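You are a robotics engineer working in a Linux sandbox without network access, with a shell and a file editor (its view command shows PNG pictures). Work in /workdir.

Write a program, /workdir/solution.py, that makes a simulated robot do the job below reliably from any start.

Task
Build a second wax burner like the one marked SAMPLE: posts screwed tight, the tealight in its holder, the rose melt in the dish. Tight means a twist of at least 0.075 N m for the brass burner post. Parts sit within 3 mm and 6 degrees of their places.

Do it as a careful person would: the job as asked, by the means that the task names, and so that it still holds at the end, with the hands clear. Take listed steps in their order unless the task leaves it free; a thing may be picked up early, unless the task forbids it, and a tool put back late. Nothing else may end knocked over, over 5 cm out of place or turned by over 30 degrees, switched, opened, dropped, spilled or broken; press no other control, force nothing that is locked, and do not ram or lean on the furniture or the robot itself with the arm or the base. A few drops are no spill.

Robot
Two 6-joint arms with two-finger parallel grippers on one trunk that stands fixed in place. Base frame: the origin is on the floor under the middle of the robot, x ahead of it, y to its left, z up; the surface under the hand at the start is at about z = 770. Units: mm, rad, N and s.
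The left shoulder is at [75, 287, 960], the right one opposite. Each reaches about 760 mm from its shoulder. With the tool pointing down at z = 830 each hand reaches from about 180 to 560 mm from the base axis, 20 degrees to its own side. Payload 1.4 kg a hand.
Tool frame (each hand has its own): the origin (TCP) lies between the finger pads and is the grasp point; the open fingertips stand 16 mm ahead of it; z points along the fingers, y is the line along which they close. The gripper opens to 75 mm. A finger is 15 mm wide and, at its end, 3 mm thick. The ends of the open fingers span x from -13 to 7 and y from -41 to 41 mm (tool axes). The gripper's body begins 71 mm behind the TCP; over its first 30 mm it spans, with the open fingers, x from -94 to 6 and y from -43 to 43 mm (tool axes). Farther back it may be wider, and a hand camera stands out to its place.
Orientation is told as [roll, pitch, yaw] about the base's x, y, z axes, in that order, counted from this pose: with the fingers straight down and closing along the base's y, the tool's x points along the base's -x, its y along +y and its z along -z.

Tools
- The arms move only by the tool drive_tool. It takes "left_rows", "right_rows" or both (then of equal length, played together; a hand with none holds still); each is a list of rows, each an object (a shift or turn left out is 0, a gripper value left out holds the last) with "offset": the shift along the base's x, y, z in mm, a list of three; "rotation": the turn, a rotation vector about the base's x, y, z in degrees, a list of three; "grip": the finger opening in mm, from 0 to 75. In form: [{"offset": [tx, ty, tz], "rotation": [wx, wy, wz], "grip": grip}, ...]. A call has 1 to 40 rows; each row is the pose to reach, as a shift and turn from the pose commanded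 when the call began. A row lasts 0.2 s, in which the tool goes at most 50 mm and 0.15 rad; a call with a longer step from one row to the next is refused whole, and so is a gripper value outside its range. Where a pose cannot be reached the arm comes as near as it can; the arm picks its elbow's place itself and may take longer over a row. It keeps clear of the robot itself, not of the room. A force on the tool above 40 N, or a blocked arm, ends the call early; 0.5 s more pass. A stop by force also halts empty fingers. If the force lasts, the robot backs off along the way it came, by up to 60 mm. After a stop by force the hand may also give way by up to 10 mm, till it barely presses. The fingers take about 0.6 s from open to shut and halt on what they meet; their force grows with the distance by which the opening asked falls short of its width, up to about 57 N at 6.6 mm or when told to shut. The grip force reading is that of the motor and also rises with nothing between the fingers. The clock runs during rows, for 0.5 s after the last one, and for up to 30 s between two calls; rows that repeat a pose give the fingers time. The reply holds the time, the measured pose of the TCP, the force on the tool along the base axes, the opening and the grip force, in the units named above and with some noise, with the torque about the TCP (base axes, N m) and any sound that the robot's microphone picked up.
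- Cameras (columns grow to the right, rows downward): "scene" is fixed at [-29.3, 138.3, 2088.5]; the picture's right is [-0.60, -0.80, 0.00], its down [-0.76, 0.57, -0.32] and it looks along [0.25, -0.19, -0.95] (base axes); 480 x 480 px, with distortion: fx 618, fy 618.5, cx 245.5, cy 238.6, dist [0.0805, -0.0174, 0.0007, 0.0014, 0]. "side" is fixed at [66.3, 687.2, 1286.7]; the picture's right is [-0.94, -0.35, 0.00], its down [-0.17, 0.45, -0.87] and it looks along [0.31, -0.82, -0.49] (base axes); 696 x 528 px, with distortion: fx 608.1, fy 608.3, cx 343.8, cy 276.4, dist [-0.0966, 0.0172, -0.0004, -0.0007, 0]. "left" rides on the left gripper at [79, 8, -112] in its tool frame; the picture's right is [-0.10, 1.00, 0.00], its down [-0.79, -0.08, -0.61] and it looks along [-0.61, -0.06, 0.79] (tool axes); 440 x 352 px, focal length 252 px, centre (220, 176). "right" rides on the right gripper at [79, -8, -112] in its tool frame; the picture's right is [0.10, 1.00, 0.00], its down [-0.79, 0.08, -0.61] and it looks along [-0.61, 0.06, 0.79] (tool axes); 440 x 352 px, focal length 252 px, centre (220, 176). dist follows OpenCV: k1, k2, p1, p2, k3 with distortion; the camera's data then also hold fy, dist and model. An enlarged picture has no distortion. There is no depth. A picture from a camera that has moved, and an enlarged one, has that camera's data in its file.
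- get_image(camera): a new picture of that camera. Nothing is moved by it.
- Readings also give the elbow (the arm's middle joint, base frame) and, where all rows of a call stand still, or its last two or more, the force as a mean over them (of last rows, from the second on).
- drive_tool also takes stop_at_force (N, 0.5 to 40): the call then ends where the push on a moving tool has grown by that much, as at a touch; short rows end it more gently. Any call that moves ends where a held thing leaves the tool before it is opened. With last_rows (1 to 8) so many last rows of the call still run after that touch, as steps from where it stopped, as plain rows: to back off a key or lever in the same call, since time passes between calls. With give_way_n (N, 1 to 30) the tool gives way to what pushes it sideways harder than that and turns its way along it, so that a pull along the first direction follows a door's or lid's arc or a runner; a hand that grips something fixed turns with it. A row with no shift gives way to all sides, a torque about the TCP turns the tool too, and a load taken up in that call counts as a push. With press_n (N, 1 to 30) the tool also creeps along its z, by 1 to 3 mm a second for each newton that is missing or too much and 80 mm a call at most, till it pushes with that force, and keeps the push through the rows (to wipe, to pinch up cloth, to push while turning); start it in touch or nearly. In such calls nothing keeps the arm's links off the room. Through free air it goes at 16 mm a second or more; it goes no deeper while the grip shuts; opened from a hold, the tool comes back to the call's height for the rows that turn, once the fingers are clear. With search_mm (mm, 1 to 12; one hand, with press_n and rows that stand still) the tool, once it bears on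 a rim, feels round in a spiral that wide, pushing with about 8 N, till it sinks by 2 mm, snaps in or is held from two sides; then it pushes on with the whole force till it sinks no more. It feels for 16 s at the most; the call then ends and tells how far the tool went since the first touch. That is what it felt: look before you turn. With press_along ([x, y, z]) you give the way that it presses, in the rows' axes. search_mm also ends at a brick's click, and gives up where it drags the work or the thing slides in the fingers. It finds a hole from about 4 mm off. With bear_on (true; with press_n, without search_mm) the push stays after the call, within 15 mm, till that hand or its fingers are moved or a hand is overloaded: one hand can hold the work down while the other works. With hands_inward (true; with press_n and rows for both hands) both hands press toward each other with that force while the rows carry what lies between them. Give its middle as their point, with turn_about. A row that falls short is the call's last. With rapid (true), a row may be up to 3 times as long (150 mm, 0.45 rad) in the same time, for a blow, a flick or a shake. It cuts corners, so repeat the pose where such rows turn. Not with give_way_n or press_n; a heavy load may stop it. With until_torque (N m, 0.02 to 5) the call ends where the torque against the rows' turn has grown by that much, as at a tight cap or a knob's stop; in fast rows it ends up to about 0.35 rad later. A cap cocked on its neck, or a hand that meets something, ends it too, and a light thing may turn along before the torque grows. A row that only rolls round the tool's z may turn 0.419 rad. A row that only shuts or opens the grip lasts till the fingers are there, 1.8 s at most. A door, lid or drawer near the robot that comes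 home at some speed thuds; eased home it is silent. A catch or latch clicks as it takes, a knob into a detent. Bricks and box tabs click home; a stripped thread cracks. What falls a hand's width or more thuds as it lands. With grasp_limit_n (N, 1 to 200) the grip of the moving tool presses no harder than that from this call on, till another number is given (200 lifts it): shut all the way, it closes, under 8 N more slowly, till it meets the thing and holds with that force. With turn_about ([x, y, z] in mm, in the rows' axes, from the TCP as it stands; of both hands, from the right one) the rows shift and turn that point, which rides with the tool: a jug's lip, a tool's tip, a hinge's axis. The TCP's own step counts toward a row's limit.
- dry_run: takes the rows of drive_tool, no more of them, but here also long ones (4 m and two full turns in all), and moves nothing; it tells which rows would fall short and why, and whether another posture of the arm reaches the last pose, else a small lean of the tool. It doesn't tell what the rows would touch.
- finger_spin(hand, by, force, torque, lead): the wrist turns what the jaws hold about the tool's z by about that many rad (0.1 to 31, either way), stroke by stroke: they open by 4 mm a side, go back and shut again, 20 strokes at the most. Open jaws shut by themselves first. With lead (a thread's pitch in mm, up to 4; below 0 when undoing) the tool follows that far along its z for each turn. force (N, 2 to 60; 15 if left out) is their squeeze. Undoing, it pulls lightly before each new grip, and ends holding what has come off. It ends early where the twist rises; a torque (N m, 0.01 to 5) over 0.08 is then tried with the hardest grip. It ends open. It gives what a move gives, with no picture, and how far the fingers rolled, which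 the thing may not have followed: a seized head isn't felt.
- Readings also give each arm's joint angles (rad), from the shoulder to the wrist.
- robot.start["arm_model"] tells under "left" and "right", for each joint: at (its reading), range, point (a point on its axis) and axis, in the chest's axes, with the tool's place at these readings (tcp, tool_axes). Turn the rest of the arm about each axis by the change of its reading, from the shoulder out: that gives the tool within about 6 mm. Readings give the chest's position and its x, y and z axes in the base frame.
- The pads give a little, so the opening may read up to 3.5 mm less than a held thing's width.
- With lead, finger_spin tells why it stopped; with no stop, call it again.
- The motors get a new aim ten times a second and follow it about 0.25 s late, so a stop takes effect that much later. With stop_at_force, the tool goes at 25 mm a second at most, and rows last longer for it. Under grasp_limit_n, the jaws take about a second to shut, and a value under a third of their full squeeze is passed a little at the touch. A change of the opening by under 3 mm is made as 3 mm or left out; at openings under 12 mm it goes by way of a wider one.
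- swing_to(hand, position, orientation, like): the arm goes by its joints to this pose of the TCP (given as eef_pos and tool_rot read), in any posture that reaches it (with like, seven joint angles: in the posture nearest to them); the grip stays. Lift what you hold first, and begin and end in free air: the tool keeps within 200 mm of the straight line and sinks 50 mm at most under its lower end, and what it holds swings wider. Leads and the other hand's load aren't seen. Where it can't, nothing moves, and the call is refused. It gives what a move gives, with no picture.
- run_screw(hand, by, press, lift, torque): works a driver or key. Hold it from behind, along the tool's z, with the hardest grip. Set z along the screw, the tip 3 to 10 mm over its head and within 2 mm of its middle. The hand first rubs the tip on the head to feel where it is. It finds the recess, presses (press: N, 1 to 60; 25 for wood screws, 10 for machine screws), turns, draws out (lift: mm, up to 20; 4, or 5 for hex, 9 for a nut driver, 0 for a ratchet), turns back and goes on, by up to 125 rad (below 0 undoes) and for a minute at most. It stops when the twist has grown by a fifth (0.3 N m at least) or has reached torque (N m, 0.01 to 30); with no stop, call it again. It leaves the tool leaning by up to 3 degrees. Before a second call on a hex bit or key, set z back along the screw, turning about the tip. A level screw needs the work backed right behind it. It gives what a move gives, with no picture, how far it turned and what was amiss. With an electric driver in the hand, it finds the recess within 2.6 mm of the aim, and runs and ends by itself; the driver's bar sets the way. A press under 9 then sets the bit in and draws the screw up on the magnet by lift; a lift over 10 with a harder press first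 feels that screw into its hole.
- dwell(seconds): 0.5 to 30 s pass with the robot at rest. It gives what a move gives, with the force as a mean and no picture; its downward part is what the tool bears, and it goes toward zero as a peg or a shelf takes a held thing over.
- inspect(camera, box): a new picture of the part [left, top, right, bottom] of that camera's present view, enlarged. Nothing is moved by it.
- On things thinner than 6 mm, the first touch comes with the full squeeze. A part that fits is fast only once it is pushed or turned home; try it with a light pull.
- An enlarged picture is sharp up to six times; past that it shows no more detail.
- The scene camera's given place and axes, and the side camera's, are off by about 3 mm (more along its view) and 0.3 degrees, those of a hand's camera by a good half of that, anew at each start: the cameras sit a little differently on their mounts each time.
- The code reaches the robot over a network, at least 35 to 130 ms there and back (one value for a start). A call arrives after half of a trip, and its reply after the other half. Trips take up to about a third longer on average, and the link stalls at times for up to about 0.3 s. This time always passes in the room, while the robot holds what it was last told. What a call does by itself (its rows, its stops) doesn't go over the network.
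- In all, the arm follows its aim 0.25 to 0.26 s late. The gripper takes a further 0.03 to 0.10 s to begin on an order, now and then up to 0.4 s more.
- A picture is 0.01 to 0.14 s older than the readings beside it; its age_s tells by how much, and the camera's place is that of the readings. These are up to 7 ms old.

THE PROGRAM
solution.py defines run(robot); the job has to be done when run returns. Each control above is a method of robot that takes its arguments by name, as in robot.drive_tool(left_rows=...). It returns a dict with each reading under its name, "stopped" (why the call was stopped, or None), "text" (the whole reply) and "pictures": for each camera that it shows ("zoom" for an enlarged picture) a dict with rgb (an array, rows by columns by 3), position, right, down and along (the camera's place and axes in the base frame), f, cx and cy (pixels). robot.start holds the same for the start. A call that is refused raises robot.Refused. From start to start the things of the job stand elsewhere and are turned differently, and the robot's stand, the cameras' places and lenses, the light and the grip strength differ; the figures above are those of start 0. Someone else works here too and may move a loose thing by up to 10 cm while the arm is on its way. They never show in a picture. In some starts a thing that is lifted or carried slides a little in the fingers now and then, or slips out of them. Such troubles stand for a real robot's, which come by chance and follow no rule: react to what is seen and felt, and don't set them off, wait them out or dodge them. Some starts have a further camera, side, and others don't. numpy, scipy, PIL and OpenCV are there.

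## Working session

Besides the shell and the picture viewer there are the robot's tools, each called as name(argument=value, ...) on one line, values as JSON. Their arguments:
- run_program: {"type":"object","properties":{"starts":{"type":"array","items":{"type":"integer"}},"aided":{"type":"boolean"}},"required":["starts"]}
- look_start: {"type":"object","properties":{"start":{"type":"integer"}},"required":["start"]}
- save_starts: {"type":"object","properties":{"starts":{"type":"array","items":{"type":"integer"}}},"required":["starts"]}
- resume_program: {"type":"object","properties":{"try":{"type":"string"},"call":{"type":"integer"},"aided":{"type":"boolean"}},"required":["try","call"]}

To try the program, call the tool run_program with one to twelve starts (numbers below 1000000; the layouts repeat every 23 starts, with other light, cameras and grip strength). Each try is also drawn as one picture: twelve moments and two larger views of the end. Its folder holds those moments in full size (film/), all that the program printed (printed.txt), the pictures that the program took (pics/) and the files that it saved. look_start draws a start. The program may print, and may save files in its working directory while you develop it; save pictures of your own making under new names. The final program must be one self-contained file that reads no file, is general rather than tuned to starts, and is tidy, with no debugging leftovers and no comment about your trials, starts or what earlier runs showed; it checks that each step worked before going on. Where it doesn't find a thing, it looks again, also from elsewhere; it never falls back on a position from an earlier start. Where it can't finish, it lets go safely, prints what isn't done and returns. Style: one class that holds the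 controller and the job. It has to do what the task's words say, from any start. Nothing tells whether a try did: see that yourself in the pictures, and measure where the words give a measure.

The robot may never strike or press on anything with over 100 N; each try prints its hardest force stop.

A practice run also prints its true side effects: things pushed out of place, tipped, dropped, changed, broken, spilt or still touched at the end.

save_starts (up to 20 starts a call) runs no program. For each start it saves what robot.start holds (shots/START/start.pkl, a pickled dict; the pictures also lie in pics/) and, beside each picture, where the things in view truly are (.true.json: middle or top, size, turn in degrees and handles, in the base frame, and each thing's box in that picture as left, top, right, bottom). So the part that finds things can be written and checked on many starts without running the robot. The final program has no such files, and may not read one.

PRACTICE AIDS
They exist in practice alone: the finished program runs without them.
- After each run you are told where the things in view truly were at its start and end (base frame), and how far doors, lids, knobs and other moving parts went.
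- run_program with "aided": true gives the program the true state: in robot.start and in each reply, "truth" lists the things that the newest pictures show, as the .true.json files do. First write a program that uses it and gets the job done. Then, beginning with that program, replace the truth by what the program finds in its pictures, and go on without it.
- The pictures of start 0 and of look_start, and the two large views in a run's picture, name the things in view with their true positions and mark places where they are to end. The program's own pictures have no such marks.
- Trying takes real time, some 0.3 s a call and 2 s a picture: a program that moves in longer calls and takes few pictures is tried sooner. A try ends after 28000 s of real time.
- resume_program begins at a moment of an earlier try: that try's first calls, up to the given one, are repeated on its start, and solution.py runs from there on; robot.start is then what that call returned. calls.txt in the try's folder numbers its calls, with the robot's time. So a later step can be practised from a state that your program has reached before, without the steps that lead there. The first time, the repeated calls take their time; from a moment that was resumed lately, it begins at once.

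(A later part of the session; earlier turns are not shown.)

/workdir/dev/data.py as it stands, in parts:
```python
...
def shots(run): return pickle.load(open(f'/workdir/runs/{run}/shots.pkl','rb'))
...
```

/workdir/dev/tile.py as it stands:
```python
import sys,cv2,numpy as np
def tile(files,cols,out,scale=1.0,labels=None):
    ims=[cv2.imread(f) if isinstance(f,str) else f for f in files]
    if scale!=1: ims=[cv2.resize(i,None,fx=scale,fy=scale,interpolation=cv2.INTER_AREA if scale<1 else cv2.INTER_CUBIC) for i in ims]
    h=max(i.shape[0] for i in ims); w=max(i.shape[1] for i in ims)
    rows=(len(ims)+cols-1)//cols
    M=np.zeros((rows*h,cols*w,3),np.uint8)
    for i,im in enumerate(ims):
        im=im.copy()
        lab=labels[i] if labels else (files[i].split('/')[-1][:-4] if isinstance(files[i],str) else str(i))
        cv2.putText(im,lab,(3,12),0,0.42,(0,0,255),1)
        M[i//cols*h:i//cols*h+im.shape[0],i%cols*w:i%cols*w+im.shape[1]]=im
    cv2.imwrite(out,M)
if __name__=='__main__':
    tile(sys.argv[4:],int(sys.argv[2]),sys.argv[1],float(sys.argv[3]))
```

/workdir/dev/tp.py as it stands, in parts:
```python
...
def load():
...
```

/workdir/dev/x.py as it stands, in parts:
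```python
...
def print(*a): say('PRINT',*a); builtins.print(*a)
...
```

```bash
cd /workdir; for r in runs/049*; do echo $r; grep -E 'RESULT|!!!|lower|Trace|  s |plan|nudge|spoil|STOP|clasp' $r/log.txt | cut -c1-150; done; python3 - <<'E'
import pickle
print([(c,min(r['left_opening'],r['right_opening'])) for c,k,r in pickle.load(open('/workdir/runs/049_start1029/moves.pkl','rb')) if list(k.values())[0][0].get('grip')==0])
E
```

```text
runs/049_start1029
  plan left [585. 343. 800.  -0.  35.   0.] [-35.   0.  38.] 29 
  clasp 13 rose 30.7
  lower 36 True [ 0.4 -0.1  1.8] drop 0.0 [-0.2, 0.4, -0.3]
  s 43 rose (array([1.9, 1.5, 0.1]), '0.2') [-0.7  1.6  0.4]
43 1843s nudge rose seat:dish
  plan right [367. -60. 910.  69.  15.  -0.] [ 0.  0. 48.] 14 
  s 62 rose (array([-0.6, -1. ,  0. ]), '0.1') [-1.7  0.4  0.6]
RESULT rose-dish [-1.  0.  9.] rose-ring [ 0. -1. 15.]
spoil
  s 82 rose (array([1.9, 1.7, 0. ]), '0.2') [-2.2  0.6  0.7]
82 1903s nudge rose seat:dish
  plan right [366. -61. 910.  69.  15.   0.] [ 0.  0. 48.] 15 
  s 101 rose (array([-1.2, -0.4,  0. ]), '0.1') [-1.3 -0.1  0.5]
RESULT rose-dish [-1.  1.  9.] rose-ring [ 0.  0. 15.]
spoil
  s 130 rose (array([-2.1, -4.5, -0. ]), '0.4') [-1.6  1.1  0.5]
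130 1962s nudge rose seat:dish
  plan left [367. -59. 911. -81.  15.   0.] [ 0.  0. 48.] 13 
  s 158 rose (array([0.6, 1.4, 0. ]), '0.1') [-0.2  0.9  0.5]
158 2000s nudge rose seat:dish
  plan left [368. -57. 910. -81.  15.  -0.] [ 0.  0. 48.] 13 
  s 181 rose (array([0.4, 1.1, 0. ]), '0.1') [-0.9  0.6  0.5]
RESULT rose-dish [1. 0. 9.] rose-ring [ 2. -1. 15.]
spoil
  s 204 rose (array([ 4. , -0.7, -0. ]), '0.3') [-1.1  1.3  0.5]
204 2061s nudge rose seat:dish
  plan right [366. -61. 910.  19.  15.   0.] [ 0.  0. 48.] 15 
  s 222 rose (array([ 0. , -0.1,  0. ]), '0.1') [-1.5  0.6  0.3]
RESULT rose-dish [0. 0. 9.] rose-ring [ 1. -1. 15.]
spoil
239 !!! settle Trouble('the right hand is held up by something')
Traceback (most recent call last):
[(13, 30.7), (56, 30.7), (72, 30.0), (95, 31.1), (117, 29.2), (152, 30.7), (175, 31.1), (193, 30.0), (216, 31.1), (233, 22.2)]
```

```bash
cd /workdir/dev; ls ../runs/049_start1029/pics | head -8;  ls ../runs/042_start1029/pics | sed -n '1,14p'; python3 - <<'E'
from data import *
L=shots('042_start1029'); print([(e['call'],e['cam']) for e in L[:8]],len(L)); print(L[0]['pic'].keys())
print(len(glob.glob('/workdir/runs/042_start1029/pics/*.png')))
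E
```

```text
1000_zoom.json
1000_zoom.png
1001_zoom.json
1001_zoom.png
1004_zoom.json
1004_zoom.png
1029_zoom.json
1029_zoom.png
000_left.json
000_left.png
000_right.json
000_right.png
000_scene.json
000_scene.png
000_side.json
000_side.png
001_left.json
001_left.png
002_right.json
002_right.png
006_left.json
006_left.png
[(1, 'left'), (2, 'right'), (5, 'left'), (6, 'left'), (8, 'left'), (10, 'left'), (12, 'left'), (14, 'left')] 222
dict_keys(['position', 'right', 'down', 'along', 'f', 'cx', 'cy', 'age_s', 'rgb'])
226
```

run_program(starts=[1105,1106,1113,1115,1125,1116,1117,1108,1109,1111,1112,1114], aided=true)

```text
start 1105: the program ran to its end; ended at 1625 s after 834 calls; force stops 0; side effects: none; picture: runs/050_start1105/film.png
truly, at the start (base frame, mm): slate burner base middle [470.0, 59.0, 784.0], turned 101.0 degrees; tealight holder middle [396.0, -128.0, 777.0], turned -20.0 degrees; tealight middle [553.0, -251.0, 778.0], turned 162.0 degrees; wooden burner ring middle [523.0, -111.0, 776.0], turned -88.0 degrees; melting dish middle [453.0, 200.0, 782.0], turned -64.0 degrees; wax rose melt middle [371.0, 374.0, 787.0], turned -64.0 degrees; brass burner post middle [618.0, 321.0, 824.0], turned -97.0 degrees; brass burner post middle [611.0, 266.0, 824.0], turned -97.0 degrees; brass burner post middle [604.0, 212.0, 824.0], turned -97.0 degrees; measuring jug middle [464.0, -483.0, 830.0], turned 70.0 degrees; post block middle [611.0, 266.0, 781.0], turned -97.0 degrees; small candle box middle [668.0, 330.0, 1147.0], turned -85.0 degrees; small candle box middle [678.0, 240.0, 1147.0], turned -95.0 degrees; small candle box middle [668.0, 140.0, 1147.0], turned -92.0 degrees; nine-petal silicone mould middle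 [678.0, -410.0, 1119.0], turned 120.0 degrees; four-petal silicone mould middle [678.0, -530.0, 1119.0], turned 150.0 degrees
truly, at the end (base frame, mm): slate burner base middle [394.0, 80.0, 784.0], turned 67.0 degrees; tealight holder middle [394.0, 80.0, 793.0], turned -21.0 degrees; tealight middle [394.0, 81.0, 799.0], turned 159.0 degrees; wooden burner ring middle [394.0, 80.0, 881.0], turned -53.0 degrees; melting dish middle [395.0, 81.0, 887.0], turned -67.0 degrees; wax rose melt middle [395.0, 80.0, 896.0], turned -108.0 degrees; brass burner post middle [352.0, 98.0, 838.0], turned -135.0 degrees; brass burner post middle [431.0, 107.0, 838.0], turned 158.0 degrees; brass burner post middle [400.0, 34.0, 838.0], turned -100.0 degrees; measuring jug middle [464.0, -483.0, 830.0], turned 70.0 degrees; post block middle [597.0, 267.0, 781.0], turned -102.0 degrees; nine-petal silicone mould middle [678.0, -410.0, 1119.0], turned 120.0 degrees; small candle box middle [668.0, 330.0, 1147.0], turned -85.0 degrees; six-petal silicone mould middle [678.0, -300.0, 1119.0], turned 90.0 degrees; small candle box middle [678.0, 420.0, 1147.0], turned -90.0 degrees; four-petal silicone mould middle [678.0, -530.0, 1119.0], turned 150.0 degrees
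truly, parts that move: top hutch drawer slides from 0 (shut) to 368 (open) mm: 0 at the start, 0 to 0 on the way, 0 at the end; middle hutch drawer slides from 0 (shut) to 368 (open) mm: 0 at the start, 0 to 0 on the way, 0 at the end; left hutch door turns from 0 (shut) to 108 (open) degrees: 0 at the start, 0 to 0 on the way, 0 at the end
The wax burner is built.

start 1106: the program ran to its end; ended at 1669 s after 882 calls; force stops 0; side effects: none; picture: runs/050_start1106/film.png
truly, at the start (base frame, mm): slate burner base middle [528.0, -26.0, 784.0], turned -141.0 degrees; tealight holder middle [325.0, -178.0, 777.0], turned 79.0 degrees; tealight middle [323.0, -16.0, 778.0], turned -71.0 degrees; wooden burner ring middle [438.0, -205.0, 776.0], turned -80.0 degrees; melting dish middle [346.0, 99.0, 782.0], turned -103.0 degrees; wax rose melt middle [594.0, 184.0, 787.0], turned 70.0 degrees; brass burner post middle [436.0, 263.0, 824.0], turned -92.0 degrees; brass burner post middle [434.0, 208.0, 824.0], turned -92.0 degrees; brass burner post middle [433.0, 154.0, 824.0], turned -92.0 degrees; post block middle [434.0, 208.0, 781.0], turned -92.0 degrees; small candle box middle [618.0, 230.0, 1147.0], turned -85.0 degrees; small candle box middle [628.0, 320.0, 1147.0], turned -90.0 degrees; small candle box middle [628.0, 140.0, 1147.0], turned -95.0 degrees; small candle box middle [618.0, 40.0, 1147.0], turned -92.0 degrees
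truly, at the end (base frame, mm): slate burner base middle [332.0, -29.0, 784.0], turned -147.0 degrees; tealight holder middle [332.0, -29.0, 793.0], turned 111.0 degrees; tealight middle [331.0, -28.0, 799.0], turned -65.0 degrees; wooden burner ring middle [332.0, -29.0, 881.0], turned -27.0 degrees; melting dish middle [332.0, -30.0, 887.0], turned -64.0 degrees; wax rose melt middle [332.0, -29.0, 896.0], turned 29.0 degrees; brass burner post middle [286.0, -32.0, 838.0], turned -55.0 degrees; brass burner post middle [353.0, 12.0, 838.0], turned -160.0 degrees; brass burner post middle [358.0, -68.0, 838.0], turned -85.0 degrees; measuring jug middle [414.0, -583.0, 830.0], turned 70.0 degrees; post block middle [428.0, 209.0, 781.0], turned -92.0 degrees; small candle box middle [628.0, 320.0, 1147.0], turned -90.0 degrees; top hutch drawer middle [427.0, -300.0, 604.0], slid to 0.0 (shut 0.0, open 368.0); small candle box middle [618.0, 230.0, 1147.0], turned -85.0 degrees; sample wax burner middle [632.0, -230.0, 846.0], turned -90.0 degrees
truly, parts that move: top hutch drawer slides from 0 (shut) to 368 (open) mm: 0 at the start, 0 to 0 on the way, 0 at the end; left hutch door turns from 0 (shut) to 108 (open) degrees: 0 at the start, 0 to 0 on the way, 0 at the end; middle hutch drawer slides from 0 (shut) to 368 (open) mm: 0 at the start, 0 to 0 on the way, 0 at the end
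The wax burner is built.

start 1113: the program ran to its end; ended at 1832 s after 966 calls; force stops 1, the hardest at 42 N; side effects: none; picture: runs/050_start1113/film.png
truly, at the start (base frame, mm): slate burner base middle [421.0, -89.0, 784.0], turned -97.0 degrees; tealight holder middle [458.0, -203.0, 777.0], turned 98.0 degrees; tealight middle [564.0, -109.0, 778.0], turned -16.0 degrees; wooden burner ring middle [437.0, -359.0, 776.0], turned -42.0 degrees; melting dish middle [452.0, 56.0, 782.0], turned 31.0 degrees; wax rose melt middle [300.0, 66.0, 787.0], turned -120.0 degrees; brass burner post middle [555.0, 108.0, 824.0], turned -82.0 degrees; brass burner post middle [563.0, 54.0, 824.0], turned -82.0 degrees; brass burner post middle [571.0, -1.0, 824.0], turned -82.0 degrees; post block middle [563.0, 54.0, 781.0], turned -82.0 degrees; small candle box middle [618.0, 180.0, 1147.0], turned -85.0 degrees; small candle box middle [628.0, 90.0, 1147.0], turned -95.0 degrees; small candle box middle [628.0, 270.0, 1147.0], turned -90.0 degrees; small candle box middle [618.0, -10.0, 1147.0], turned -92.0 degrees; sample wax burner middle [632.0, -280.0, 846.0], turned -90.0 degrees
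truly, at the end (base frame, mm): slate burner base middle [369.0, -90.0, 784.0], turned -138.0 degrees; tealight holder middle [370.0, -89.0, 793.0], turned 95.0 degrees; tealight middle [371.0, -89.0, 799.0], turned -53.0 degrees; wooden burner ring middle [369.0, -90.0, 881.0], turned -18.0 degrees; melting dish middle [368.0, -90.0, 887.0], turned 14.0 degrees; wax rose melt middle [368.0, -90.0, 896.0], turned -143.0 degrees; brass burner post middle [384.0, -46.0, 838.0], turned -146.0 degrees; brass burner post middle [324.0, -100.0, 838.0], turned -76.0 degrees; brass burner post middle [400.0, -124.0, 838.0], turned -39.0 degrees; measuring jug middle [414.0, -633.0, 830.0], turned 70.0 degrees; six-petal silicone mould middle [628.0, -450.0, 1119.0], turned 90.0 degrees; top hutch drawer middle [427.0, -350.0, 604.0], slid to 0.0 (shut 0.0, open 368.0); small candle box middle [628.0, 270.0, 1147.0], turned -90.0 degrees; nine-petal silicone mould middle [628.0, -560.0, 1119.0], turned 120.0 degrees; sample wax burner middle [632.0, -280.0, 846.0], turned -90.0 degrees; small candle box middle [618.0, 180.0, 1147.0], turned -85.0 degrees
truly, parts that move: top hutch drawer slides from 0 (shut) to 368 (open) mm: 0 at the start, 0 to 0 on the way, 0 at the end; middle hutch drawer slides from 0 (shut) to 368 (open) mm: 0 at the start, 0 to 0 on the way, 0 at the end; left hutch door turns from 0 (shut) to 108 (open) degrees: 0 at the start, 0 to 0 on the way, 0 at the end
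The wax burner is built.

start 1115: the program ran to its end; ended at 1798 s after 922 calls; force stops 0; side effects: none; picture: runs/050_start1115/film.png
truly, at the start (base frame, mm): slate burner base middle [416.0, -45.0, 784.0], turned -85.0 degrees; tealight holder middle [561.0, -99.0, 777.0], turned -124.0 degrees; tealight middle [349.0, -153.0, 778.0], turned -81.0 degrees; wooden burner ring middle [440.0, -261.0, 776.0], turned -90.0 degrees; melting dish middle [301.0, 86.0, 782.0], turned 175.0 degrees; wax rose melt middle [327.0, 189.0, 787.0], turned 72.0 degrees; brass burner post middle [483.0, 207.0, 824.0], turned -96.0 degrees; brass burner post middle [477.0, 152.0, 824.0], turned -96.0 degrees; brass burner post middle [472.0, 97.0, 824.0], turned -96.0 degrees; post block middle [477.0, 152.0, 781.0], turned -96.0 degrees; small candle box middle [618.0, 230.0, 1147.0], turned -85.0 degrees; small candle box middle [628.0, 140.0, 1147.0], turned -95.0 degrees; small candle box middle [618.0, 40.0, 1147.0], turned -92.0 degrees; small candle box middle [628.0, 320.0, 1147.0], turned -90.0 degrees
truly, at the end (base frame, mm): slate burner base middle [335.0, -21.0, 784.0], turned -127.0 degrees; tealight holder middle [335.0, -20.0, 793.0], turned -139.0 degrees; tealight middle [335.0, -20.0, 799.0], turned -28.0 degrees; wooden burner ring middle [334.0, -21.0, 881.0], turned -7.0 degrees; melting dish middle [335.0, -22.0, 887.0], turned -162.0 degrees; wax rose melt middle [336.0, -22.0, 896.0], turned 45.0 degrees; brass burner post middle [292.0, -39.0, 838.0], turned -105.0 degrees; brass burner post middle [340.0, 25.0, 838.0], turned -177.0 degrees; brass burner post middle [371.0, -48.0, 838.0], turned 102.0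 degrees; measuring jug middle [414.0, -583.0, 830.0], turned 70.0 degrees; post block middle [471.0, 154.0, 781.0], turned -98.0 degrees; six-petal silicone mould middle [628.0, -400.0, 1119.0], turned 90.0 degrees; nine-petal silicone mould middle [628.0, -510.0, 1119.0], turned 120.0 degrees; small candle box middle [628.0, 320.0, 1147.0], turned -90.0 degrees; top hutch drawer middle [427.0, -300.0, 604.0], slid to 0.0 (shut 0.0, open 368.0); small candle box middle [618.0, 230.0, 1147.0], turned -85.0 degrees
truly, parts that move: top hutch drawer slides from 0 (shut) to 368 (open) mm: 0 at the start, 0 to 0 on the way, 0 at the end; middle hutch drawer slides from 0 (shut) to 368 (open) mm: 0 at the start, 0 to 0 on the way, 0 at the end; left hutch door turns from 0 (shut) to 108 (open) degrees: 0 at the start, 0 to 0 on the way, 0 at the end
The wax burner is built.

start 1125: the program ran to its end; ended at 1741 s after 913 calls; force stops 0; side effects: none; picture: runs/050_start1125/film.png
truly, at the start (base frame, mm): slate burner base middle [504.0, -67.0, 784.0], turned -22.0 degrees; tealight holder middle [378.0, 92.0, 777.0], turned -75.0 degrees; tealight middle [349.0, -174.0, 778.0], turned 61.0 degrees; wooden burner ring middle [504.0, -319.0, 776.0], turned -82.0 degrees; melting dish middle [354.0, -63.0, 782.0], turned -91.0 degrees; wax rose melt middle [387.0, 246.0, 787.0], turned 171.0 degrees; brass burner post middle [513.0, 179.0, 824.0], turned -89.0 degrees; brass burner post middle [514.0, 124.0, 824.0], turned -89.0 degrees; brass burner post middle [514.0, 69.0, 824.0], turned -89.0 degrees; post block middle [514.0, 124.0, 781.0], turned -89.0 degrees; small candle box middle [668.0, 180.0, 1147.0], turned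 -85.0 degrees; small candle box middle [678.0, 90.0, 1147.0], turned -95.0 degrees; small candle box middle [668.0, -10.0, 1147.0], turned -92.0 degrees; small candle box middle [678.0, 270.0, 1147.0], turned -90.0 degrees; sample wax burner middle [682.0, -280.0, 846.0], turned -90.0 degrees
truly, at the end (base frame, mm): slate burner base middle [390.0, -53.0, 784.0], turned -48.0 degrees; tealight holder middle [390.0, -53.0, 793.0], turned -112.0 degrees; tealight middle [390.0, -54.0, 799.0], turned 102.0 degrees; wooden burner ring middle [390.0, -53.0, 881.0], turned -48.0 degrees; melting dish middle [390.0, -52.0, 887.0], turned -153.0 degrees; wax rose melt middle [389.0, -51.0, 896.0], turned 133.0 degrees; brass burner post middle [424.0, -22.0, 838.0], turned -169.0 degrees; brass burner post middle [346.0, -39.0, 838.0], turned -113.0 degrees; brass burner post middle [400.0, -98.0, 838.0], turned -72.0 degrees; measuring jug middle [465.0, -632.0, 830.0], turned 70.0 degrees; post block middle [507.0, 125.0, 781.0], turned -88.0 degrees; six-petal silicone mould middle [678.0, -450.0, 1119.0], turned 90.0 degrees; top hutch drawer middle [477.0, -350.0, 604.0], slid to 0.0 (shut 0.0, open 368.0)
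truly, parts that move: top hutch drawer slides from 0 (shut) to 368 (open) mm: 0 at the start, 0 to 0 on the way, 0 at the end; left hutch door turns from 0 (shut) to 108 (open) degrees: 0 at the start, 0 to 0 on the way, 0 at the end; middle hutch drawer slides from 0 (shut) to 368 (open) mm: 0 at the start, 0 to 0 on the way, 0 at the end
The wax burner is built.

start 1116: the program ran to its end; ended at 1853 s after 919 calls; force stops 0; side effects: none; picture: runs/050_start1116/film.png
truly, at the start (base frame, mm): slate burner base middle [406.0, 24.0, 784.0], turned -90.0 degrees; tealight holder middle [299.0, 14.0, 777.0], turned -81.0 degrees; tealight middle [345.0, -314.0, 778.0], turned -174.0 degrees; wooden burner ring middle [379.0, -146.0, 776.0], turned -132.0 degrees; melting dish middle [392.0, 185.0, 782.0], turned -58.0 degrees; wax rose melt middle [372.0, 282.0, 787.0], turned 6.0 degrees; brass burner post middle [591.0, 242.0, 824.0], turned -96.0 degrees; brass burner post middle [584.0, 188.0, 824.0], turned -96.0 degrees; brass burner post middle [578.0, 133.0, 824.0], turned -96.0 degrees; post block middle [584.0, 188.0, 781.0], turned -96.0 degrees; small candle box middle [618.0, 280.0, 1147.0], turned -85.0 degrees; small candle box middle [628.0, 190.0, 1147.0], turned -95.0 degrees; small candle box middle [618.0, 90.0, 1147.0], turned -92.0 degrees; small candle box middle [628.0, 370.0, 1147.0], turned -90.0 degrees
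truly, at the end (base frame, mm): slate burner base middle [347.0, 76.0, 784.0], turned -94.0 degrees; tealight holder middle [346.0, 77.0, 793.0], turned -109.0 degrees; tealight middle [346.0, 76.0, 799.0], turned -80.0 degrees; wooden burner ring middle [347.0, 77.0, 881.0], turned -94.0 degrees; melting dish middle [348.0, 77.0, 887.0], turned -12.0 degrees; wax rose melt middle [347.0, 77.0, 896.0], turned -34.0 degrees; brass burner post middle [322.0, 38.0, 838.0], turned -73.0 degrees; brass burner post middle [327.0, 118.0, 838.0], turned 133.0 degrees; brass burner post middle [393.0, 74.0, 838.0], turned 143.0 degrees; measuring jug middle [414.0, -533.0, 830.0], turned 70.0 degrees; six-petal silicone mould middle [628.0, -350.0, 1119.0], turned 90.0 degrees; nine-petal silicone mould middle [628.0, -460.0, 1119.0], turned 120.0 degrees; small candle box middle [628.0, 370.0, 1147.0], turned -90.0 degrees; small candle box middle [618.0, 280.0, 1147.0], turned -85.0 degrees; post block middle [569.0, 191.0, 781.0], turned -103.0 degrees; top hutch drawer middle [427.0, -250.0, 604.0], slid to 0.0 (shut 0.0, open 368.0)
truly, parts that move: top hutch drawer slides from 0 (shut) to 368 (open) mm: 0 at the start, 0 to 0 on the way, 0 at the end; left hutch door turns from 0 (shut) to 108 (open) degrees: 0 at the start, 0 to 0 on the way, 0 at the end; middle hutch drawer slides from 0 (shut) to 368 (open) mm: 0 at the start, 0 to 0 on the way, 0 at the end
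The wax burner is built.

start 1117: the program ran to its end; ended at 2003 s after 1078 calls; force stops 0; side effects: none; picture: runs/050_start1117/film.png
truly, at the start (base frame, mm): slate burner base middle [547.0, 29.0, 784.0], turned -146.0 degrees; tealight holder middle [699.0, 18.0, 777.0], turned -93.0 degrees; tealight middle [470.0, -273.0, 778.0], turned -127.0 degrees; wooden burner ring middle [581.0, -214.0, 776.0], turned -4.0 degrees; melting dish middle [463.0, -151.0, 782.0], turned -1.0 degrees; wax rose melt middle [649.0, 271.0, 787.0], turned 84.0 degrees; brass burner post middle [524.0, 281.0, 824.0], turned -95.0 degrees; brass burner post middle [519.0, 226.0, 824.0], turned -95.0 degrees; brass burner post middle [515.0, 171.0, 824.0], turned -95.0 degrees; measuring jug middle [565.0, -532.0, 830.0], turned 70.0 degrees; post block middle [519.0, 226.0, 781.0], turned -95.0 degrees
truly, at the end (base frame, mm): slate burner base middle [460.0, -228.0, 784.0], turned 146.0 degrees; tealight holder middle [460.0, -227.0, 793.0], turned -162.0 degrees; tealight middle [459.0, -227.0, 799.0], turned 125.0 degrees; wooden burner ring middle [460.0, -227.0, 881.0], turned 26.0 degrees; melting dish middle [460.0, -226.0, 887.0], turned -85.0 degrees; wax rose melt middle [460.0, -225.0, 896.0], turned 34.0 degrees; brass burner post middle [440.0, -186.0, 838.0], turned -174.0 degrees; brass burner post middle [506.0, -231.0, 838.0], turned -81.0 degrees; brass burner post middle [434.0, -266.0, 838.0], turned -107.0 degrees; measuring jug middle [565.0, -532.0, 830.0], turned 70.0 degrees; post block middle [511.0, 224.0, 781.0], turned -97.0 degrees
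truly, parts that move: top hutch drawer slides from 0 (shut) to 368 (open) mm: 0 at the start, 0 to 0 on the way, 0 at the end; middle hutch drawer slides from 0 (shut) to 368 (open) mm: 0 at the start, 0 to 0 on the way, 0 at the end; left hutch door turns from 0 (shut) to 108 (open) degrees: 0 at the start, 0 to 0 on the way, 0 at the end
The wax burner is built.

start 1108: the program ran to its end; ended at 2424 s after 1304 calls; force stops 0; side effects: burner tealight on the floor; picture: runs/050_start1108/film.png
truly, at the start (base frame, mm): slate burner base middle [497.0, 5.0, 784.0], turned 65.0 degrees; tealight holder middle [367.0, 73.0, 777.0], turned 89.0 degrees; tealight middle [367.0, -3.0, 778.0], turned 142.0 degrees; wooden burner ring middle [442.0, -246.0, 776.0], turned 65.0 degrees; melting dish middle [371.0, 165.0, 782.0], turned -179.0 degrees; wax rose melt middle [285.0, 173.0, 787.0], turned -94.0 degrees; brass burner post middle [541.0, 291.0, 824.0], turned -123.0 degrees; brass burner post middle [511.0, 245.0, 824.0], turned -123.0 degrees; brass burner post middle [481.0, 199.0, 824.0], turned -123.0 degrees; post block middle [511.0, 245.0, 781.0], turned -123.0 degrees; small candle box middle [618.0, 280.0, 1147.0], turned -85.0 degrees; small candle box middle [628.0, 190.0, 1147.0], turned -95.0 degrees; small candle box middle [628.0, 370.0, 1147.0], turned -90.0 degrees; small candle box middle [618.0, 90.0, 1147.0], turned -92.0 degrees; sample wax burner middle [632.0, -180.0, 846.0], turned -90.0 degrees
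truly, at the end (base frame, mm): slate burner base middle [357.0, -11.0, 784.0], turned 26.0 degrees; tealight holder middle [358.0, -11.0, 793.0], turned 15.0 degrees; tealight middle [18.0, -482.0, 8.0], turned 123.0 degrees; wooden burner ring middle [442.0, -246.0, 776.0], turned 65.0 degrees; melting dish middle [371.0, 165.0, 782.0], turned -179.0 degrees; wax rose melt middle [285.0, 173.0, 787.0], turned -94.0 degrees; brass burner post middle [331.0, -49.0, 838.0], turned -92.0 degrees; brass burner post middle [337.0, 30.0, 838.0], turned -178.0 degrees; brass burner post middle [403.0, -14.0, 838.0], turned 94.0 degrees; measuring jug middle [415.0, -532.0, 830.0], turned 70.0 degrees; post block middle [502.0, 244.0, 781.0], turned -124.0 degrees; six-petal silicone mould middle [628.0, -350.0, 1119.0], turned 90.0 degrees; small candle box middle [628.0, 370.0, 1147.0], turned -90.0 degrees; small candle box middle [618.0, 280.0, 1147.0], turned -85.0 degrees; top hutch drawer middle [427.0, -250.0, 604.0], slid to 0.0 (shut 0.0, open 368.0); small candle box middle [628.0, 190.0, 1147.0], turned -95.0 degrees
truly, parts that move: top hutch drawer slides from 0 (shut) to 368 (open) mm: 0 at the start, 0 to 0 on the way, 0 at the end; left hutch door turns from 0 (shut) to 108 (open) degrees: 0 at the start, 0 to 0 on the way, 0 at the end
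Stopped: not found: tealight. Not done: the tealight, the ring, the dish, the rose

start 1109: the program ran to its end; ended at 1717 s after 885 calls; force stops 0; side effects: none; picture: runs/050_start1109/film.png
truly, at the start (base frame, mm): slate burner base middle [448.0, 0.0, 784.0], turned 91.0 degrees; tealight holder middle [517.0, -400.0, 777.0], turned 27.0 degrees; tealight middle [537.0, -143.0, 778.0], turned 43.0 degrees; wooden burner ring middle [411.0, -234.0, 776.0], turned -76.0 degrees; melting dish middle [579.0, 120.0, 782.0], turned -54.0 degrees; wax rose melt middle [699.0, 149.0, 787.0], turned 44.0 degrees; brass burner post middle [441.0, 264.0, 824.0], turned -99.0 degrees; brass burner post middle [432.0, 210.0, 824.0], turned -99.0 degrees; brass burner post middle [424.0, 156.0, 824.0], turned -99.0 degrees; post block middle [432.0, 210.0, 781.0], turned -99.0 degrees; small candle box middle [668.0, 230.0, 1147.0], turned -85.0 degrees; small candle box middle [678.0, 320.0, 1147.0], turned -90.0 degrees; small candle box middle [678.0, 140.0, 1147.0], turned -95.0 degrees; small candle box middle [668.0, 40.0, 1147.0], turned -92.0 degrees
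truly, at the end (base frame, mm): slate burner base middle [367.0, -45.0, 784.0], turned 53.0 degrees; tealight holder middle [367.0, -45.0, 793.0], turned 10.0 degrees; tealight middle [367.0, -45.0, 799.0], turned -33.0 degrees; wooden burner ring middle [368.0, -45.0, 881.0], turned -67.0 degrees; melting dish middle [369.0, -46.0, 887.0], turned -86.0 degrees; wax rose melt middle [368.0, -46.0, 896.0], turned 27.0 degrees; brass burner post middle [330.0, -17.0, 838.0], turned -147.0 degrees; brass burner post middle [362.0, -90.0, 838.0], turned -124.0 degrees; brass burner post middle [410.0, -27.0, 838.0], turned 167.0 degrees; measuring jug middle [464.0, -583.0, 830.0], turned 70.0 degrees; post block middle [426.0, 207.0, 781.0], turned -98.0 degrees; six-petal silicone mould middle [678.0, -400.0, 1119.0], turned 90.0 degrees; top hutch drawer middle [477.0, -300.0, 604.0], slid to 0.0 (shut 0.0, open 368.0); nine-petal silicone mould middle [678.0, -510.0, 1119.0], turned 120.0 degrees; small candle box middle [678.0, 320.0, 1147.0], turned -90.0 degrees
truly, parts that move: top hutch drawer slides from 0 (shut) to 368 (open) mm: 0 at the start, 0 to 0 on the way, 0 at the end; middle hutch drawer slides from 0 (shut) to 368 (open) mm: 0 at the start, 0 to 0 on the way, 0 at the end; left hutch door turns from 0 (shut) to 108 (open) degrees: 0 at the start, 0 to 0 on the way, 0 at the end
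The wax burner is built.

start 1111: the program ran to its end; ended at 1733 s after 868 calls; force stops 0; side effects: none; picture: runs/050_start1111/film.png
truly, at the start (base frame, mm): slate burner base middle [480.0, 51.0, 784.0], turned 120.0 degrees; tealight holder middle [310.0, -96.0, 777.0], turned -5.0 degrees; tealight middle [355.0, -219.0, 778.0], turned 91.0 degrees; wooden burner ring middle [465.0, -155.0, 776.0], turned -101.0 degrees; melting dish middle [337.0, 78.0, 782.0], turned -88.0 degrees; wax rose melt middle [433.0, 419.0, 787.0], turned -27.0 degrees; brass burner post middle [415.0, 313.0, 824.0], turned -69.0 degrees; brass burner post middle [434.0, 262.0, 824.0], turned -69.0 degrees; brass burner post middle [454.0, 210.0, 824.0], turned -69.0 degrees; post block middle [434.0, 262.0, 781.0], turned -69.0 degrees; small candle box middle [618.0, 330.0, 1147.0], turned -85.0 degrees; small candle box middle [628.0, 240.0, 1147.0], turned -95.0 degrees; small candle box middle [618.0, 140.0, 1147.0], turned -92.0 degrees; small candle box middle [628.0, 420.0, 1147.0], turned -90.0 degrees; sample wax burner middle [632.0, -130.0, 846.0], turned -90.0 degrees; top hutch drawer middle [427.0, -200.0, 604.0], slid to 0.0 (shut 0.0, open 368.0)
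truly, at the end (base frame, mm): slate burner base middle [360.0, 51.0, 784.0], turned 82.0 degrees; tealight holder middle [360.0, 51.0, 793.0], turned -13.0 degrees; tealight middle [359.0, 51.0, 799.0], turned 18.0 degrees; wooden burner ring middle [360.0, 52.0, 881.0], turned -38.0 degrees; melting dish middle [358.0, 51.0, 887.0], turned -111.0 degrees; wax rose melt middle [358.0, 50.0, 896.0], turned -85.0 degrees; brass burner post middle [377.0, 9.0, 838.0], turned -36.0 degrees; brass burner post middle [388.0, 87.0, 838.0], turned -151.0 degrees; brass burner post middle [315.0, 58.0, 838.0], turned -96.0 degrees; measuring jug middle [415.0, -482.0, 830.0], turned 70.0 degrees; post block middle [428.0, 263.0, 781.0], turned -68.0 degrees; six-petal silicone mould middle [628.0, -300.0, 1119.0], turned 90.0 degrees; small candle box middle [618.0, 330.0, 1147.0], turned -85.0 degrees; small candle box middle [628.0, 420.0, 1147.0], turned -90.0 degrees; small candle box middle [628.0, 240.0, 1147.0], turned -95.0 degrees
truly, parts that move: top hutch drawer slides from 0 (shut) to 368 (open) mm: 0 at the start, 0 to 0 on the way, 0 at the end; left hutch door turns from 0 (shut) to 108 (open) degrees: 0 at the start, 0 to 0 on the way, 0 at the end; middle hutch drawer slides from 0 (shut) to 368 (open) mm: 0 at the start, 0 to 0 on the way, 0 at the end
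The wax burner is built.

start 1112: the program ran to its end; ended at 1701 s after 855 calls; force stops 0; side effects: none; picture: runs/050_start1112/film.png
truly, at the start (base frame, mm): slate burner base middle [412.0, -28.0, 784.0], turned -88.0 degrees; tealight holder middle [284.0, -23.0, 777.0], turned -58.0 degrees; tealight middle [319.0, -313.0, 778.0], turned -120.0 degrees; wooden burner ring middle [404.0, -193.0, 776.0], turned -85.0 degrees; melting dish middle [561.0, -73.0, 782.0], turned 59.0 degrees; wax rose melt middle [443.0, 163.0, 787.0], turned 131.0 degrees; brass burner post middle [581.0, 198.0, 824.0], turned -117.0 degrees; brass burner post middle [556.0, 150.0, 824.0], turned -117.0 degrees; brass burner post middle [531.0, 101.0, 824.0], turned -117.0 degrees; small candle box middle [618.0, 40.0, 1147.0], turned -92.0 degrees; small candle box middle [628.0, 320.0, 1147.0], turned -90.0 degrees; small candle box middle [618.0, 230.0, 1147.0], turned -85.0 degrees
truly, at the end (base frame, mm): slate burner base middle [357.0, 132.0, 784.0], turned -150.0 degrees; tealight holder middle [358.0, 133.0, 793.0], turned -118.0 degrees; tealight middle [358.0, 134.0, 799.0], turned -92.0 degrees; wooden burner ring middle [357.0, 133.0, 881.0], turned -30.0 degrees; melting dish middle [359.0, 133.0, 887.0], turned -1.0 degrees; wax rose melt middle [443.0, 163.0, 787.0], turned 131.0 degrees; brass burner post middle [311.0, 132.0, 838.0], turned -69.0 degrees; brass burner post middle [381.0, 172.0, 838.0], turned -169.0 degrees; brass burner post middle [380.0, 92.0, 838.0], turned -78.0 degrees; measuring jug middle [415.0, -582.0, 830.0], turned 70.0 degrees; six-petal silicone mould middle [628.0, -400.0, 1119.0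], turned 90.0 degrees; nine-petal silicone mould middle [628.0, -510.0, 1119.0], turned 120.0 degrees; small candle box middle [628.0, 320.0, 1147.0], turned -90.0 degrees; top hutch drawer middle [427.0, -300.0, 604.0], slid to 0.0 (shut 0.0, open 368.0); small candle box middle [618.0, 230.0, 1147.0], turned -85.0 degrees; post block middle [545.0, 150.0, 781.0], turned -119.0 degrees
truly, parts that move: top hutch drawer slides from 0 (shut) to 368 (open) mm: 0 at the start, 0 to 0 on the way, 0 at the end; left hutch door turns from 0 (shut) to 108 (open) degrees: 0 at the start, 0 to 0 on the way, 0 at the end; middle hutch drawer slides from 0 (shut) to 368 (open) mm: 0 at the start, 0 to 0 on the way, 0 at the end
Stopped: no hand can take hold of the rose as needed. Not done: the rose

start 1114: the program ran to its end; ended at 1747 s after 930 calls; force stops 0; side effects: none; picture: runs/050_start1114/film.png
truly, at the start (base frame, mm): slate burner base middle [421.0, -38.0, 784.0], turned -100.0 degrees; tealight holder middle [501.0, 97.0, 777.0], turned 66.0 degrees; tealight middle [391.0, -188.0, 778.0], turned -8.0 degrees; wooden burner ring middle [517.0, -235.0, 776.0], turned -86.0 degrees; melting dish middle [409.0, 98.0, 782.0], turned -87.0 degrees; wax rose melt middle [393.0, 225.0, 787.0], turned 138.0 degrees; brass burner post middle [662.0, 182.0, 824.0], turned -116.0 degrees; brass burner post middle [638.0, 132.0, 824.0], turned -116.0 degrees; brass burner post middle [614.0, 83.0, 824.0], turned -116.0 degrees; post block middle [638.0, 132.0, 781.0], turned -116.0 degrees; small candle box middle [668.0, 230.0, 1147.0], turned -85.0 degrees; small candle box middle [678.0, 140.0, 1147.0], turned -95.0 degrees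; small candle box middle [668.0, 40.0, 1147.0], turned -92.0 degrees; small candle box middle [678.0, 320.0, 1147.0], turned -90.0 degrees
truly, at the end (base frame, mm): slate burner base middle [379.0, -42.0, 784.0], turned -137.0 degrees; tealight holder middle [379.0, -42.0, 793.0], turned 1.0 degrees; tealight middle [379.0, -42.0, 799.0], turned 45.0 degrees; wooden burner ring middle [379.0, -42.0, 881.0], turned -17.0 degrees; melting dish middle [380.0, -42.0, 887.0], turned -100.0 degrees; wax rose melt middle [379.0, -42.0, 896.0], turned 105.0 degrees; brass burner post middle [334.0, -53.0, 838.0], turned -121.0 degrees; brass burner post middle [392.0, 2.0, 838.0], turned 153.0 degrees; brass burner post middle [410.0, -76.0, 838.0], turned -70.0 degrees; measuring jug middle [464.0, -583.0, 830.0], turned 70.0 degrees; six-petal silicone mould middle [678.0, -400.0, 1119.0], turned 90.0 degrees; top hutch drawer middle [477.0, -300.0, 604.0], slid to 0.0 (shut 0.0, open 368.0); small candle box middle [678.0, 320.0, 1147.0], turned -90.0 degrees
truly, parts that move: top hutch drawer slides from 0 (shut) to 368 (open) mm: 0 at the start, 0 to 0 on the way, 0 at the end; left hutch door turns from 0 (shut) to 108 (open) degrees: 0 at the start, 0 to 0 on the way, 0 at the end; middle hutch drawer slides from 0 (shut) to 368 (open) mm: 0 at the start, 0 to 0 on the way, 0 at the end
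The wax burner is built.
```

```bash
cd /workdir; awk 'NR%4==0' /tmp/mon.txt; for r in runs/050*; do echo $r $(cat $r/printed.txt | tail -2); grep -E '!!!|Trace|nudge|s [0-9]+ rose' $r/log.txt | cut -c1-150; done
```

```text
runs/050_start1105 The wax burner is built.
  s 833 rose (array([ 0.4, -0. ,  0. ]), '0.0') [ 0.5 -0.7  0.6]
runs/050_start1106 The wax burner is built.
555 !!! put Trouble('the post 3 does not go into its place')
  s 860 rose (array([-0.1, -1.5,  0. ]), '0.1') [ 0.2 -0.6  0.5]
860 1642s nudge rose seat:dish
  s 881 rose (array([-0.3,  0.1,  0. ]), '0.1') [ 0.5 -0.6  0.5]
runs/050_start1108 Stopped: not found: tealight. Not done: the tealight, the ring, the dish, the rose
243 !!! reach Trouble('the block is not where it was')
695 !!! go Trouble('the right arm was stopped: stopped in row 15 (right hand): the held thing left the tool; the commanded pose is now the measured on
819 !!! search Trouble('not found: tealight')
937 !!! search Trouble('not found: tealight')
1060 !!! search Trouble('not found: tealight')
1181 !!! search Trouble('not found: tealight')
1303 !!! search Trouble('not found: tealight')
runs/050_start1109 The wax burner is built.
  s 862 rose (array([ 0.8, -1.4,  0.1]), '0.0') [ 0.6 -0.4  0.4]
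862 1684s nudge rose seat:dish
  s 884 rose (array([0.3, 0. , 0. ]), '0.1') [0.4 0.5 0.5]
runs/050_start1111 The wax burner is built.
  s 867 rose (array([ 0.4, -1.2,  0. ]), '0.1') [-0.3 -0.5  0.4]
runs/050_start1112 Stopped: no hand can take hold of the rose as needed. Not done: the rose
720 !!! install Trouble('the tealight does not sit right')
804 !!! go Trouble('the right arm was stopped: stopped in row 9 (right hand): the held thing left the tool; the commanded pose is now the measured one
854 !!! reach Trouble('no hand can take hold of the rose as needed')
854 !!! reach Trouble('no hand can take hold of the rose as needed')
854 !!! reach Trouble('no hand can take hold of the rose as needed')
854 !!! reach Trouble('no hand can take hold of the rose as needed')
854 !!! reach Trouble('no hand can take hold of the rose as needed')
854 !!! reach Trouble('no hand can take hold of the rose as needed')
runs/050_start1113 The wax burner is built.
678 !!! put Trouble('the tealight cannot be put down as it is held')
738 !!! go Trouble('the right arm was stopped: stopped in row 4 (right hand): the force on the tool passed its limit at 42 N (the readings are from af
  s 965 rose (array([ 0. , -0.5,  0. ]), '0.0') [-0.9 -0.1  0.5]
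runs/050_start1114 The wax burner is built.
179 !!! install Trouble('the holder does not sit right')
  s 882 rose (array([ 1.2, -1.3,  0. ]), '0.1') [-1.3  0.2  0.5]
882 1682s nudge rose seat:dish
  s 907 rose (array([ 1.4, -0.8,  0. ]), '0.1') [-1.6 -0.8  0.5]
907 1712s nudge rose seat:dish
  s 929 rose (array([-0.6, -0.1,  0. ]), '0.1') [-1.1  0.4  0.2]
runs/050_start1115 The wax burner is built.
251 !!! put Trouble('the holder does not go into its place')
255 !!! measure_hold Trouble('the holder does not show in the fingers')
262 !!! measure_hold Trouble('the holder does not show in the fingers')
  s 921 rose (array([1.2, 0.3, 0. ]), '0.2') [ 0.6 -0.8  0.6]
runs/050_start1116 The wax burner is built.
95 !!! measure_hold Trouble('the holder does not show in the fingers')
366 !!! put Trouble('the place for the post 2 has shifted')
743 !!! press_in Trouble('the base is not where it was')
776 !!! press_in Trouble('the base is not where it was')
  s 918 rose (array([-0.6,  0. ,  0. ]), '0.1') [0.5 0.6 0.8]
runs/050_start1117 The wax burner is built.
91 !!! put Trouble('the ring cannot be put down as it is held')
94 !!! measure_hold Trouble('the ring does not show in the fingers')
  s 1077 rose (array([-1.1, -0.6,  0. ]), '0.1') [-0.7  0.4  0.3]
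runs/050_start1125 The wax burner is built.
94 !!! go Trouble('the right arm was stopped: stopped in row 8 (right hand): the held thing left the tool; the commanded pose is now the measured one'
  s 912 rose (array([-0.7, -0.3,  0. ]), '0.2') [-0.8  0.6  1. ]awk: fatal: cannot open file `/tmp/mon.txt' for reading: No such file or directory
```

```bash
cd /workdir/dev; ./lg ../runs/050_start1108 | awk '/install tealight/{p=1} p' | head -24 | cut -c1-200; echo; ./lg ../runs/050_start1108 | grep -B6 -A12 '^243' | cut -c1-160;  echo; ./brief 050_start1112
```

```text
683 1408s install tealight
683 1408s pick tealight seat:holder
 . 686 r tealight Mz 0.01 0.68 0.68 1.00 [-2.7 0.8 -0. ] -0.0
 ~ 687 z816 [0.8 0.4 0.6] [-1.6, -1.8, 0.1]
 . 688 r tealight Mz 0.03 0.62 0.62 1.00 [-2.2 1. -0.1] -0.0
 ~ 689 z796 [-0.4 0.4 0.5] [-0.4, -1.2, 1.5]
 plan right [295. 94. 797. 60. 2. 0.] [ 0. 0. 48.] 22 
 clasp 690 tealight 36.9
 h 694 tealight [ 0.2 0.2 23.6] ax [-0.05 0. -1. ] m0.93 lean 0.9 [-1.9 0.3 -0.2] open 36.9
694 1429s put right seat:holder
 STOP 695 stopped in row 15 (right hand): the held thing left the tool; the commanded pose is now the measured one [0.05, -0.05, -0.06] [-6, -6.4, -2.5]
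695 !!! go Trouble(the right arm was stopped: stopped in row 15 (right hand): the held thing left the tool; the commanded pose is now the measured one)
695 1434s let_go right
696 1436s search 
701 1445s spot_fallen tealight
 fallen 706 False
 . 709 l tealight Mz -0.01 None None None
709 1457s spot_fallen tealight
 fallen 713 False
715 1466s spot_fallen tealight
 fallen 722 False
725 1484s spot_fallen tealight
 fallen 731 False
734 1502s spot_fallen tealight

234 390s mount_post 
234 390s pick post 1 seat:base
 . 238 l block Mz -0.05 0.49 0.61 0.62 [-3.4 0.2 0.4] 56.8
 ~ 241 z836 [-0.5 0.8 -1. ] [2.9, -2.1, -2]
 . 242 l block Mz 0.04 None None None
 . 243 l block Mz 0.04 None None None
243 !!! reach Trouble(the block is not where it was)
243 408s search 
 . 248 l block Mz 0.08 0.68 0.68 1.00 [-1.9 1.8 0. ] 56.9
 . 250 l block Mz -0.03 0.60 0.60 1.00 [-1.5 -0.8 0.1] 57.0
250 422s mount_post 
250 422s pick post 1 seat:base
 . 253 l block Mz -0.01 0.48 0.55 0.54 [-2.6 -0.2 0.7] 57.0
 ~ 254 z870 [-0.7 -0.2 0.7] [0, -0.1, 0.5]
 . 255 l block Mz 0.01 0.64 0.64 0.81 [-2.5 -0.1 0.5] 57.0
 ~ 256 z838 [ 0.3 -0.6 0.2] [1.4, -0.2, 0.7]
 plan left [479. 198. 838. -33. 40. 0.] [ 0. 0. 80.] 27 
 clasp 257 post 13.9
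 h 261 post 1 [39.6 0.3 48.4] ax [-0.64 -0. -0.77] m0.79 lean 0.3 [-0.7 -0.4 -1.4] open 13.9
261 438s put left seat:base

== 050_start1112
2 0s search 
43 72s search 
49 86s search 
71 121s draw_base_forward
 plan right [387. 11. 808. 42. 30. 0.] [ 0. 0. 48.] 52 
126 251s install holder
126 251s pick holder seat:base
 plan right [283. -24. 793. 50. 20. -0.] [ 0. 0. 48.] 32 
141 274s put right seat:base
 press 159 miss [-0.2 0.4] off [-0.1 0.5 -0.1] m0.52 true [ 0. 1. 793.]
 lower 159 True [-0.2 -1. 0.4] drop 0.0 [0.3, 0.3, 3.8]
 s 166 holder (([-1.2, -0.4, 1.2]), 0.4) [-0.6 -0.6 1.9]
 sits holder True
166 312s mount_post 
166 312s pick post 1 seat:base
 plan right [533. 99. 820. 22. 40. 0.] [-32. -13. 38.] 25 
179 331s put right seat:base
 stud 195 0.96
 stud 199 0.00 sunk 5.6 aside 0.0 r -6.2 0.0
203 370s screw post 1 
 plan left [394. 85. 870. 32. 12. 0.] [ 0. 0. 48.] 32 140
3.4 2.8 2.3 2.1 1.7 1.6 1.0 0.7 0.4 -0.1 -0.5 
 STOP 313 stopped in row 10 (left hand): the torque grew by the amount asked; the commanded pose is now the measured one [-0.07, -0.17, -0.07] [1.9, 0.4, -0.4]
-0.6 
317 644s mount_post 
317 644s pick post 2 seat:base
 plan left [553. 149. 817. -28. 50. 0.] [-31. 16. 38.] 26 
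332 667s put left seat:base
 stud 351 0.90
 stud 355 1.00 sunk 5.1 aside 0.0 r -5.7 0.0
360 711s screw post 2 
 plan left [374. 163. 870. 40. 12. 0.] [ 0. 0. 48.] 32 140
3.4 2.9 2.4 2.2 1.8 1.5 0.9 0.6 0.3 -0.1 -0.4 
 STOP 458 stopped in row 6 (left hand): the torque grew by the amount asked; the commanded pose is now the measured one [0.04, 0.02, -0.09] [-1.4, 0.3, -0.3]
-0.5 
462 968s mount_post 
462 968s pick post 3 seat:base
 plan left [575. 195. 818. -13. 50. -0.] [-35. 5. 38.] 24 
480 994s put left seat:base
 stud 495 0.95
 stud 499 0.97 sunk 5.2 aside 0.2 r -5.9 0.0
503 1034s screw post 3 
 plan left [311. 129. 871. 33. 12. 0.] [ 0. 0. 48.] 34 140
3.5 3.2 2.8 2.3 1.8 1.4 0.9 0.6 0.3 -0.1 -0.5 
 STOP 601 stopped in row 10 (left hand): the torque grew by the amount asked; the commanded pose is now the measured one [-0.02, 0.06, -0.06] [-0.3, 0.9, -0.3]
-0.5 
 STOP 608 stopped in row 3 (left hand): the torque grew by the amount asked; the commanded pose is now the measured one [-0.08, 0.07, -0.04] [0.3, -0.1, 0.9]
-0.5 
612 1302s install tealight
612 1302s set_aside tealight seat:holder 
612 1302s pick tealight seat:[336.59 -76.99]
 plan right [ 319. -312. 796. -0. 6. 0.] [ 0. 0. 48.] 32 
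626 1323s put right seat:[336.59 -76.99]
 lower 652 True [-1.1 -0.4 0.8] drop 0.0 [-0.3, -0.8, 0]
657 1367s pick tealight seat:holder
 plan left [337. -79. 797. -50. 2. -0.] [ 0. 0. 48.] 21 
676 1395s put left seat:holder
 lower 714 True [-0.2 0.3 1. ] drop 0.0 [-1, 0.5, 0.5]
 s 720 tealight (([-0.2, 1.9, 1.8]), 0.9) [1.6 1. 2.7]
 sits tealight False
720 !!! install Trouble(the tealight does not sit right)
720 1458s search 
725 1465s spot_fallen tealight
 fallen 729 (([357.2, 133.3, 792.3]), ([-0. , -0.01, 1. ]), ([-0.8, -0.8, 1.3]))
729 1471s install tealight
 s 732 tealight (([-0.8, 1.2, 1.7]), 1.5) [-0.6 1.3 2.5]
 sits tealight True
732 1478s install ring
732 1478s pick ring seat:base
 plan right [ 405. -238. 789. 5. 30. -0.] [ 0. 0. 48.] 23 
749 1505s put right seat:base
 press 771 miss [-0. 0.3] off [-0. 0.5 -0.1] m0.88 true [ 1. 1. 881.]
 lower 771 True [ 1. -0. -0.8] drop 0.0 [-0.6, -0.2, -0.1]
 s 778 ring (([ 0.2, 0. , -0.1]), 0.1) [0.6 0.2 0.1]
 sits ring True
778 1553s install dish
778 1553s pick dish seat:ring
 plan right [555. -77. 798. 20. 40. 0.] [-33. -12. 38.] 28 
803 1588s put right seat:ring
 STOP 804 stopped in row 9 (right hand): the held thing left the tool; the commanded pose is now the measured one [0.05, -0.03, 0.06] [-4.9, -3.5, -1.6]
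804 !!! go Trouble(the right arm was stopped: stopped in row 9 (right hand): the held thing left the tool; the commanded pose is now the measured one)
804 1592s let_go right
805 1593s search 
810 1602s spot_fallen dish
 fallen 814 (([474.3, -25.9, 769.8]), ([ 0., -0., 1.]), ([-1.7, 0.1, -0.2]))
816 1614s install dish
816 1614s pick dish seat:ring
 plan left [473. -26. 799. 10. 20. 0.] [ 0. 0. 48.] 30 
829 1630s put left seat:ring
 press 848 miss [1.2 1.1] off [ 1.4 0.8 -0.3] m0.75 true [ 2. 1. 887.]
 lower 848 True [-0.4 -0.1 0.2] drop 0.0 [-0.2, 0.2, 1.4]
 s 854 dish (([-0.8, 1.2, -0.1]), 0.2) [0.8 1.7 0.4]
 sits dish True
854 1667s install rose
854 1667s set_aside rose seat:dish 
854 1667s pick rose seat:dish
854 !!! reach Trouble(no hand can take hold of the rose as needed)
854 1667s install rose
854 1667s set_aside rose seat:dish 
854 1667s pick rose seat:dish
854 !!! reach Trouble(no hand can take hold of the rose as needed)
854 1667s install rose
854 1667s set_aside rose seat:dish 
854 1667s pick rose seat:dish
854 !!! reach Trouble(no hand can take hold of the rose as needed)
854 1667s install rose
854 1667s set_aside rose seat:dish 
854 1667s pick rose seat:dish
854 !!! reach Trouble(no hand can take hold of the rose as needed)
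854 1667s install rose
854 1667s set_aside rose seat:dish 
854 1667s pick rose seat:dish
854 !!! reach Trouble(no hand can take hold of the rose as needed)
854 1667s install rose
854 1667s set_aside rose seat:dish 
854 1667s pick rose seat:dish
854 !!! reach Trouble(no hand can take hold of the rose as needed)
PRINT Stopped: no hand can take hold of the rose as needed. Not done: the rose
END 1700.6
```

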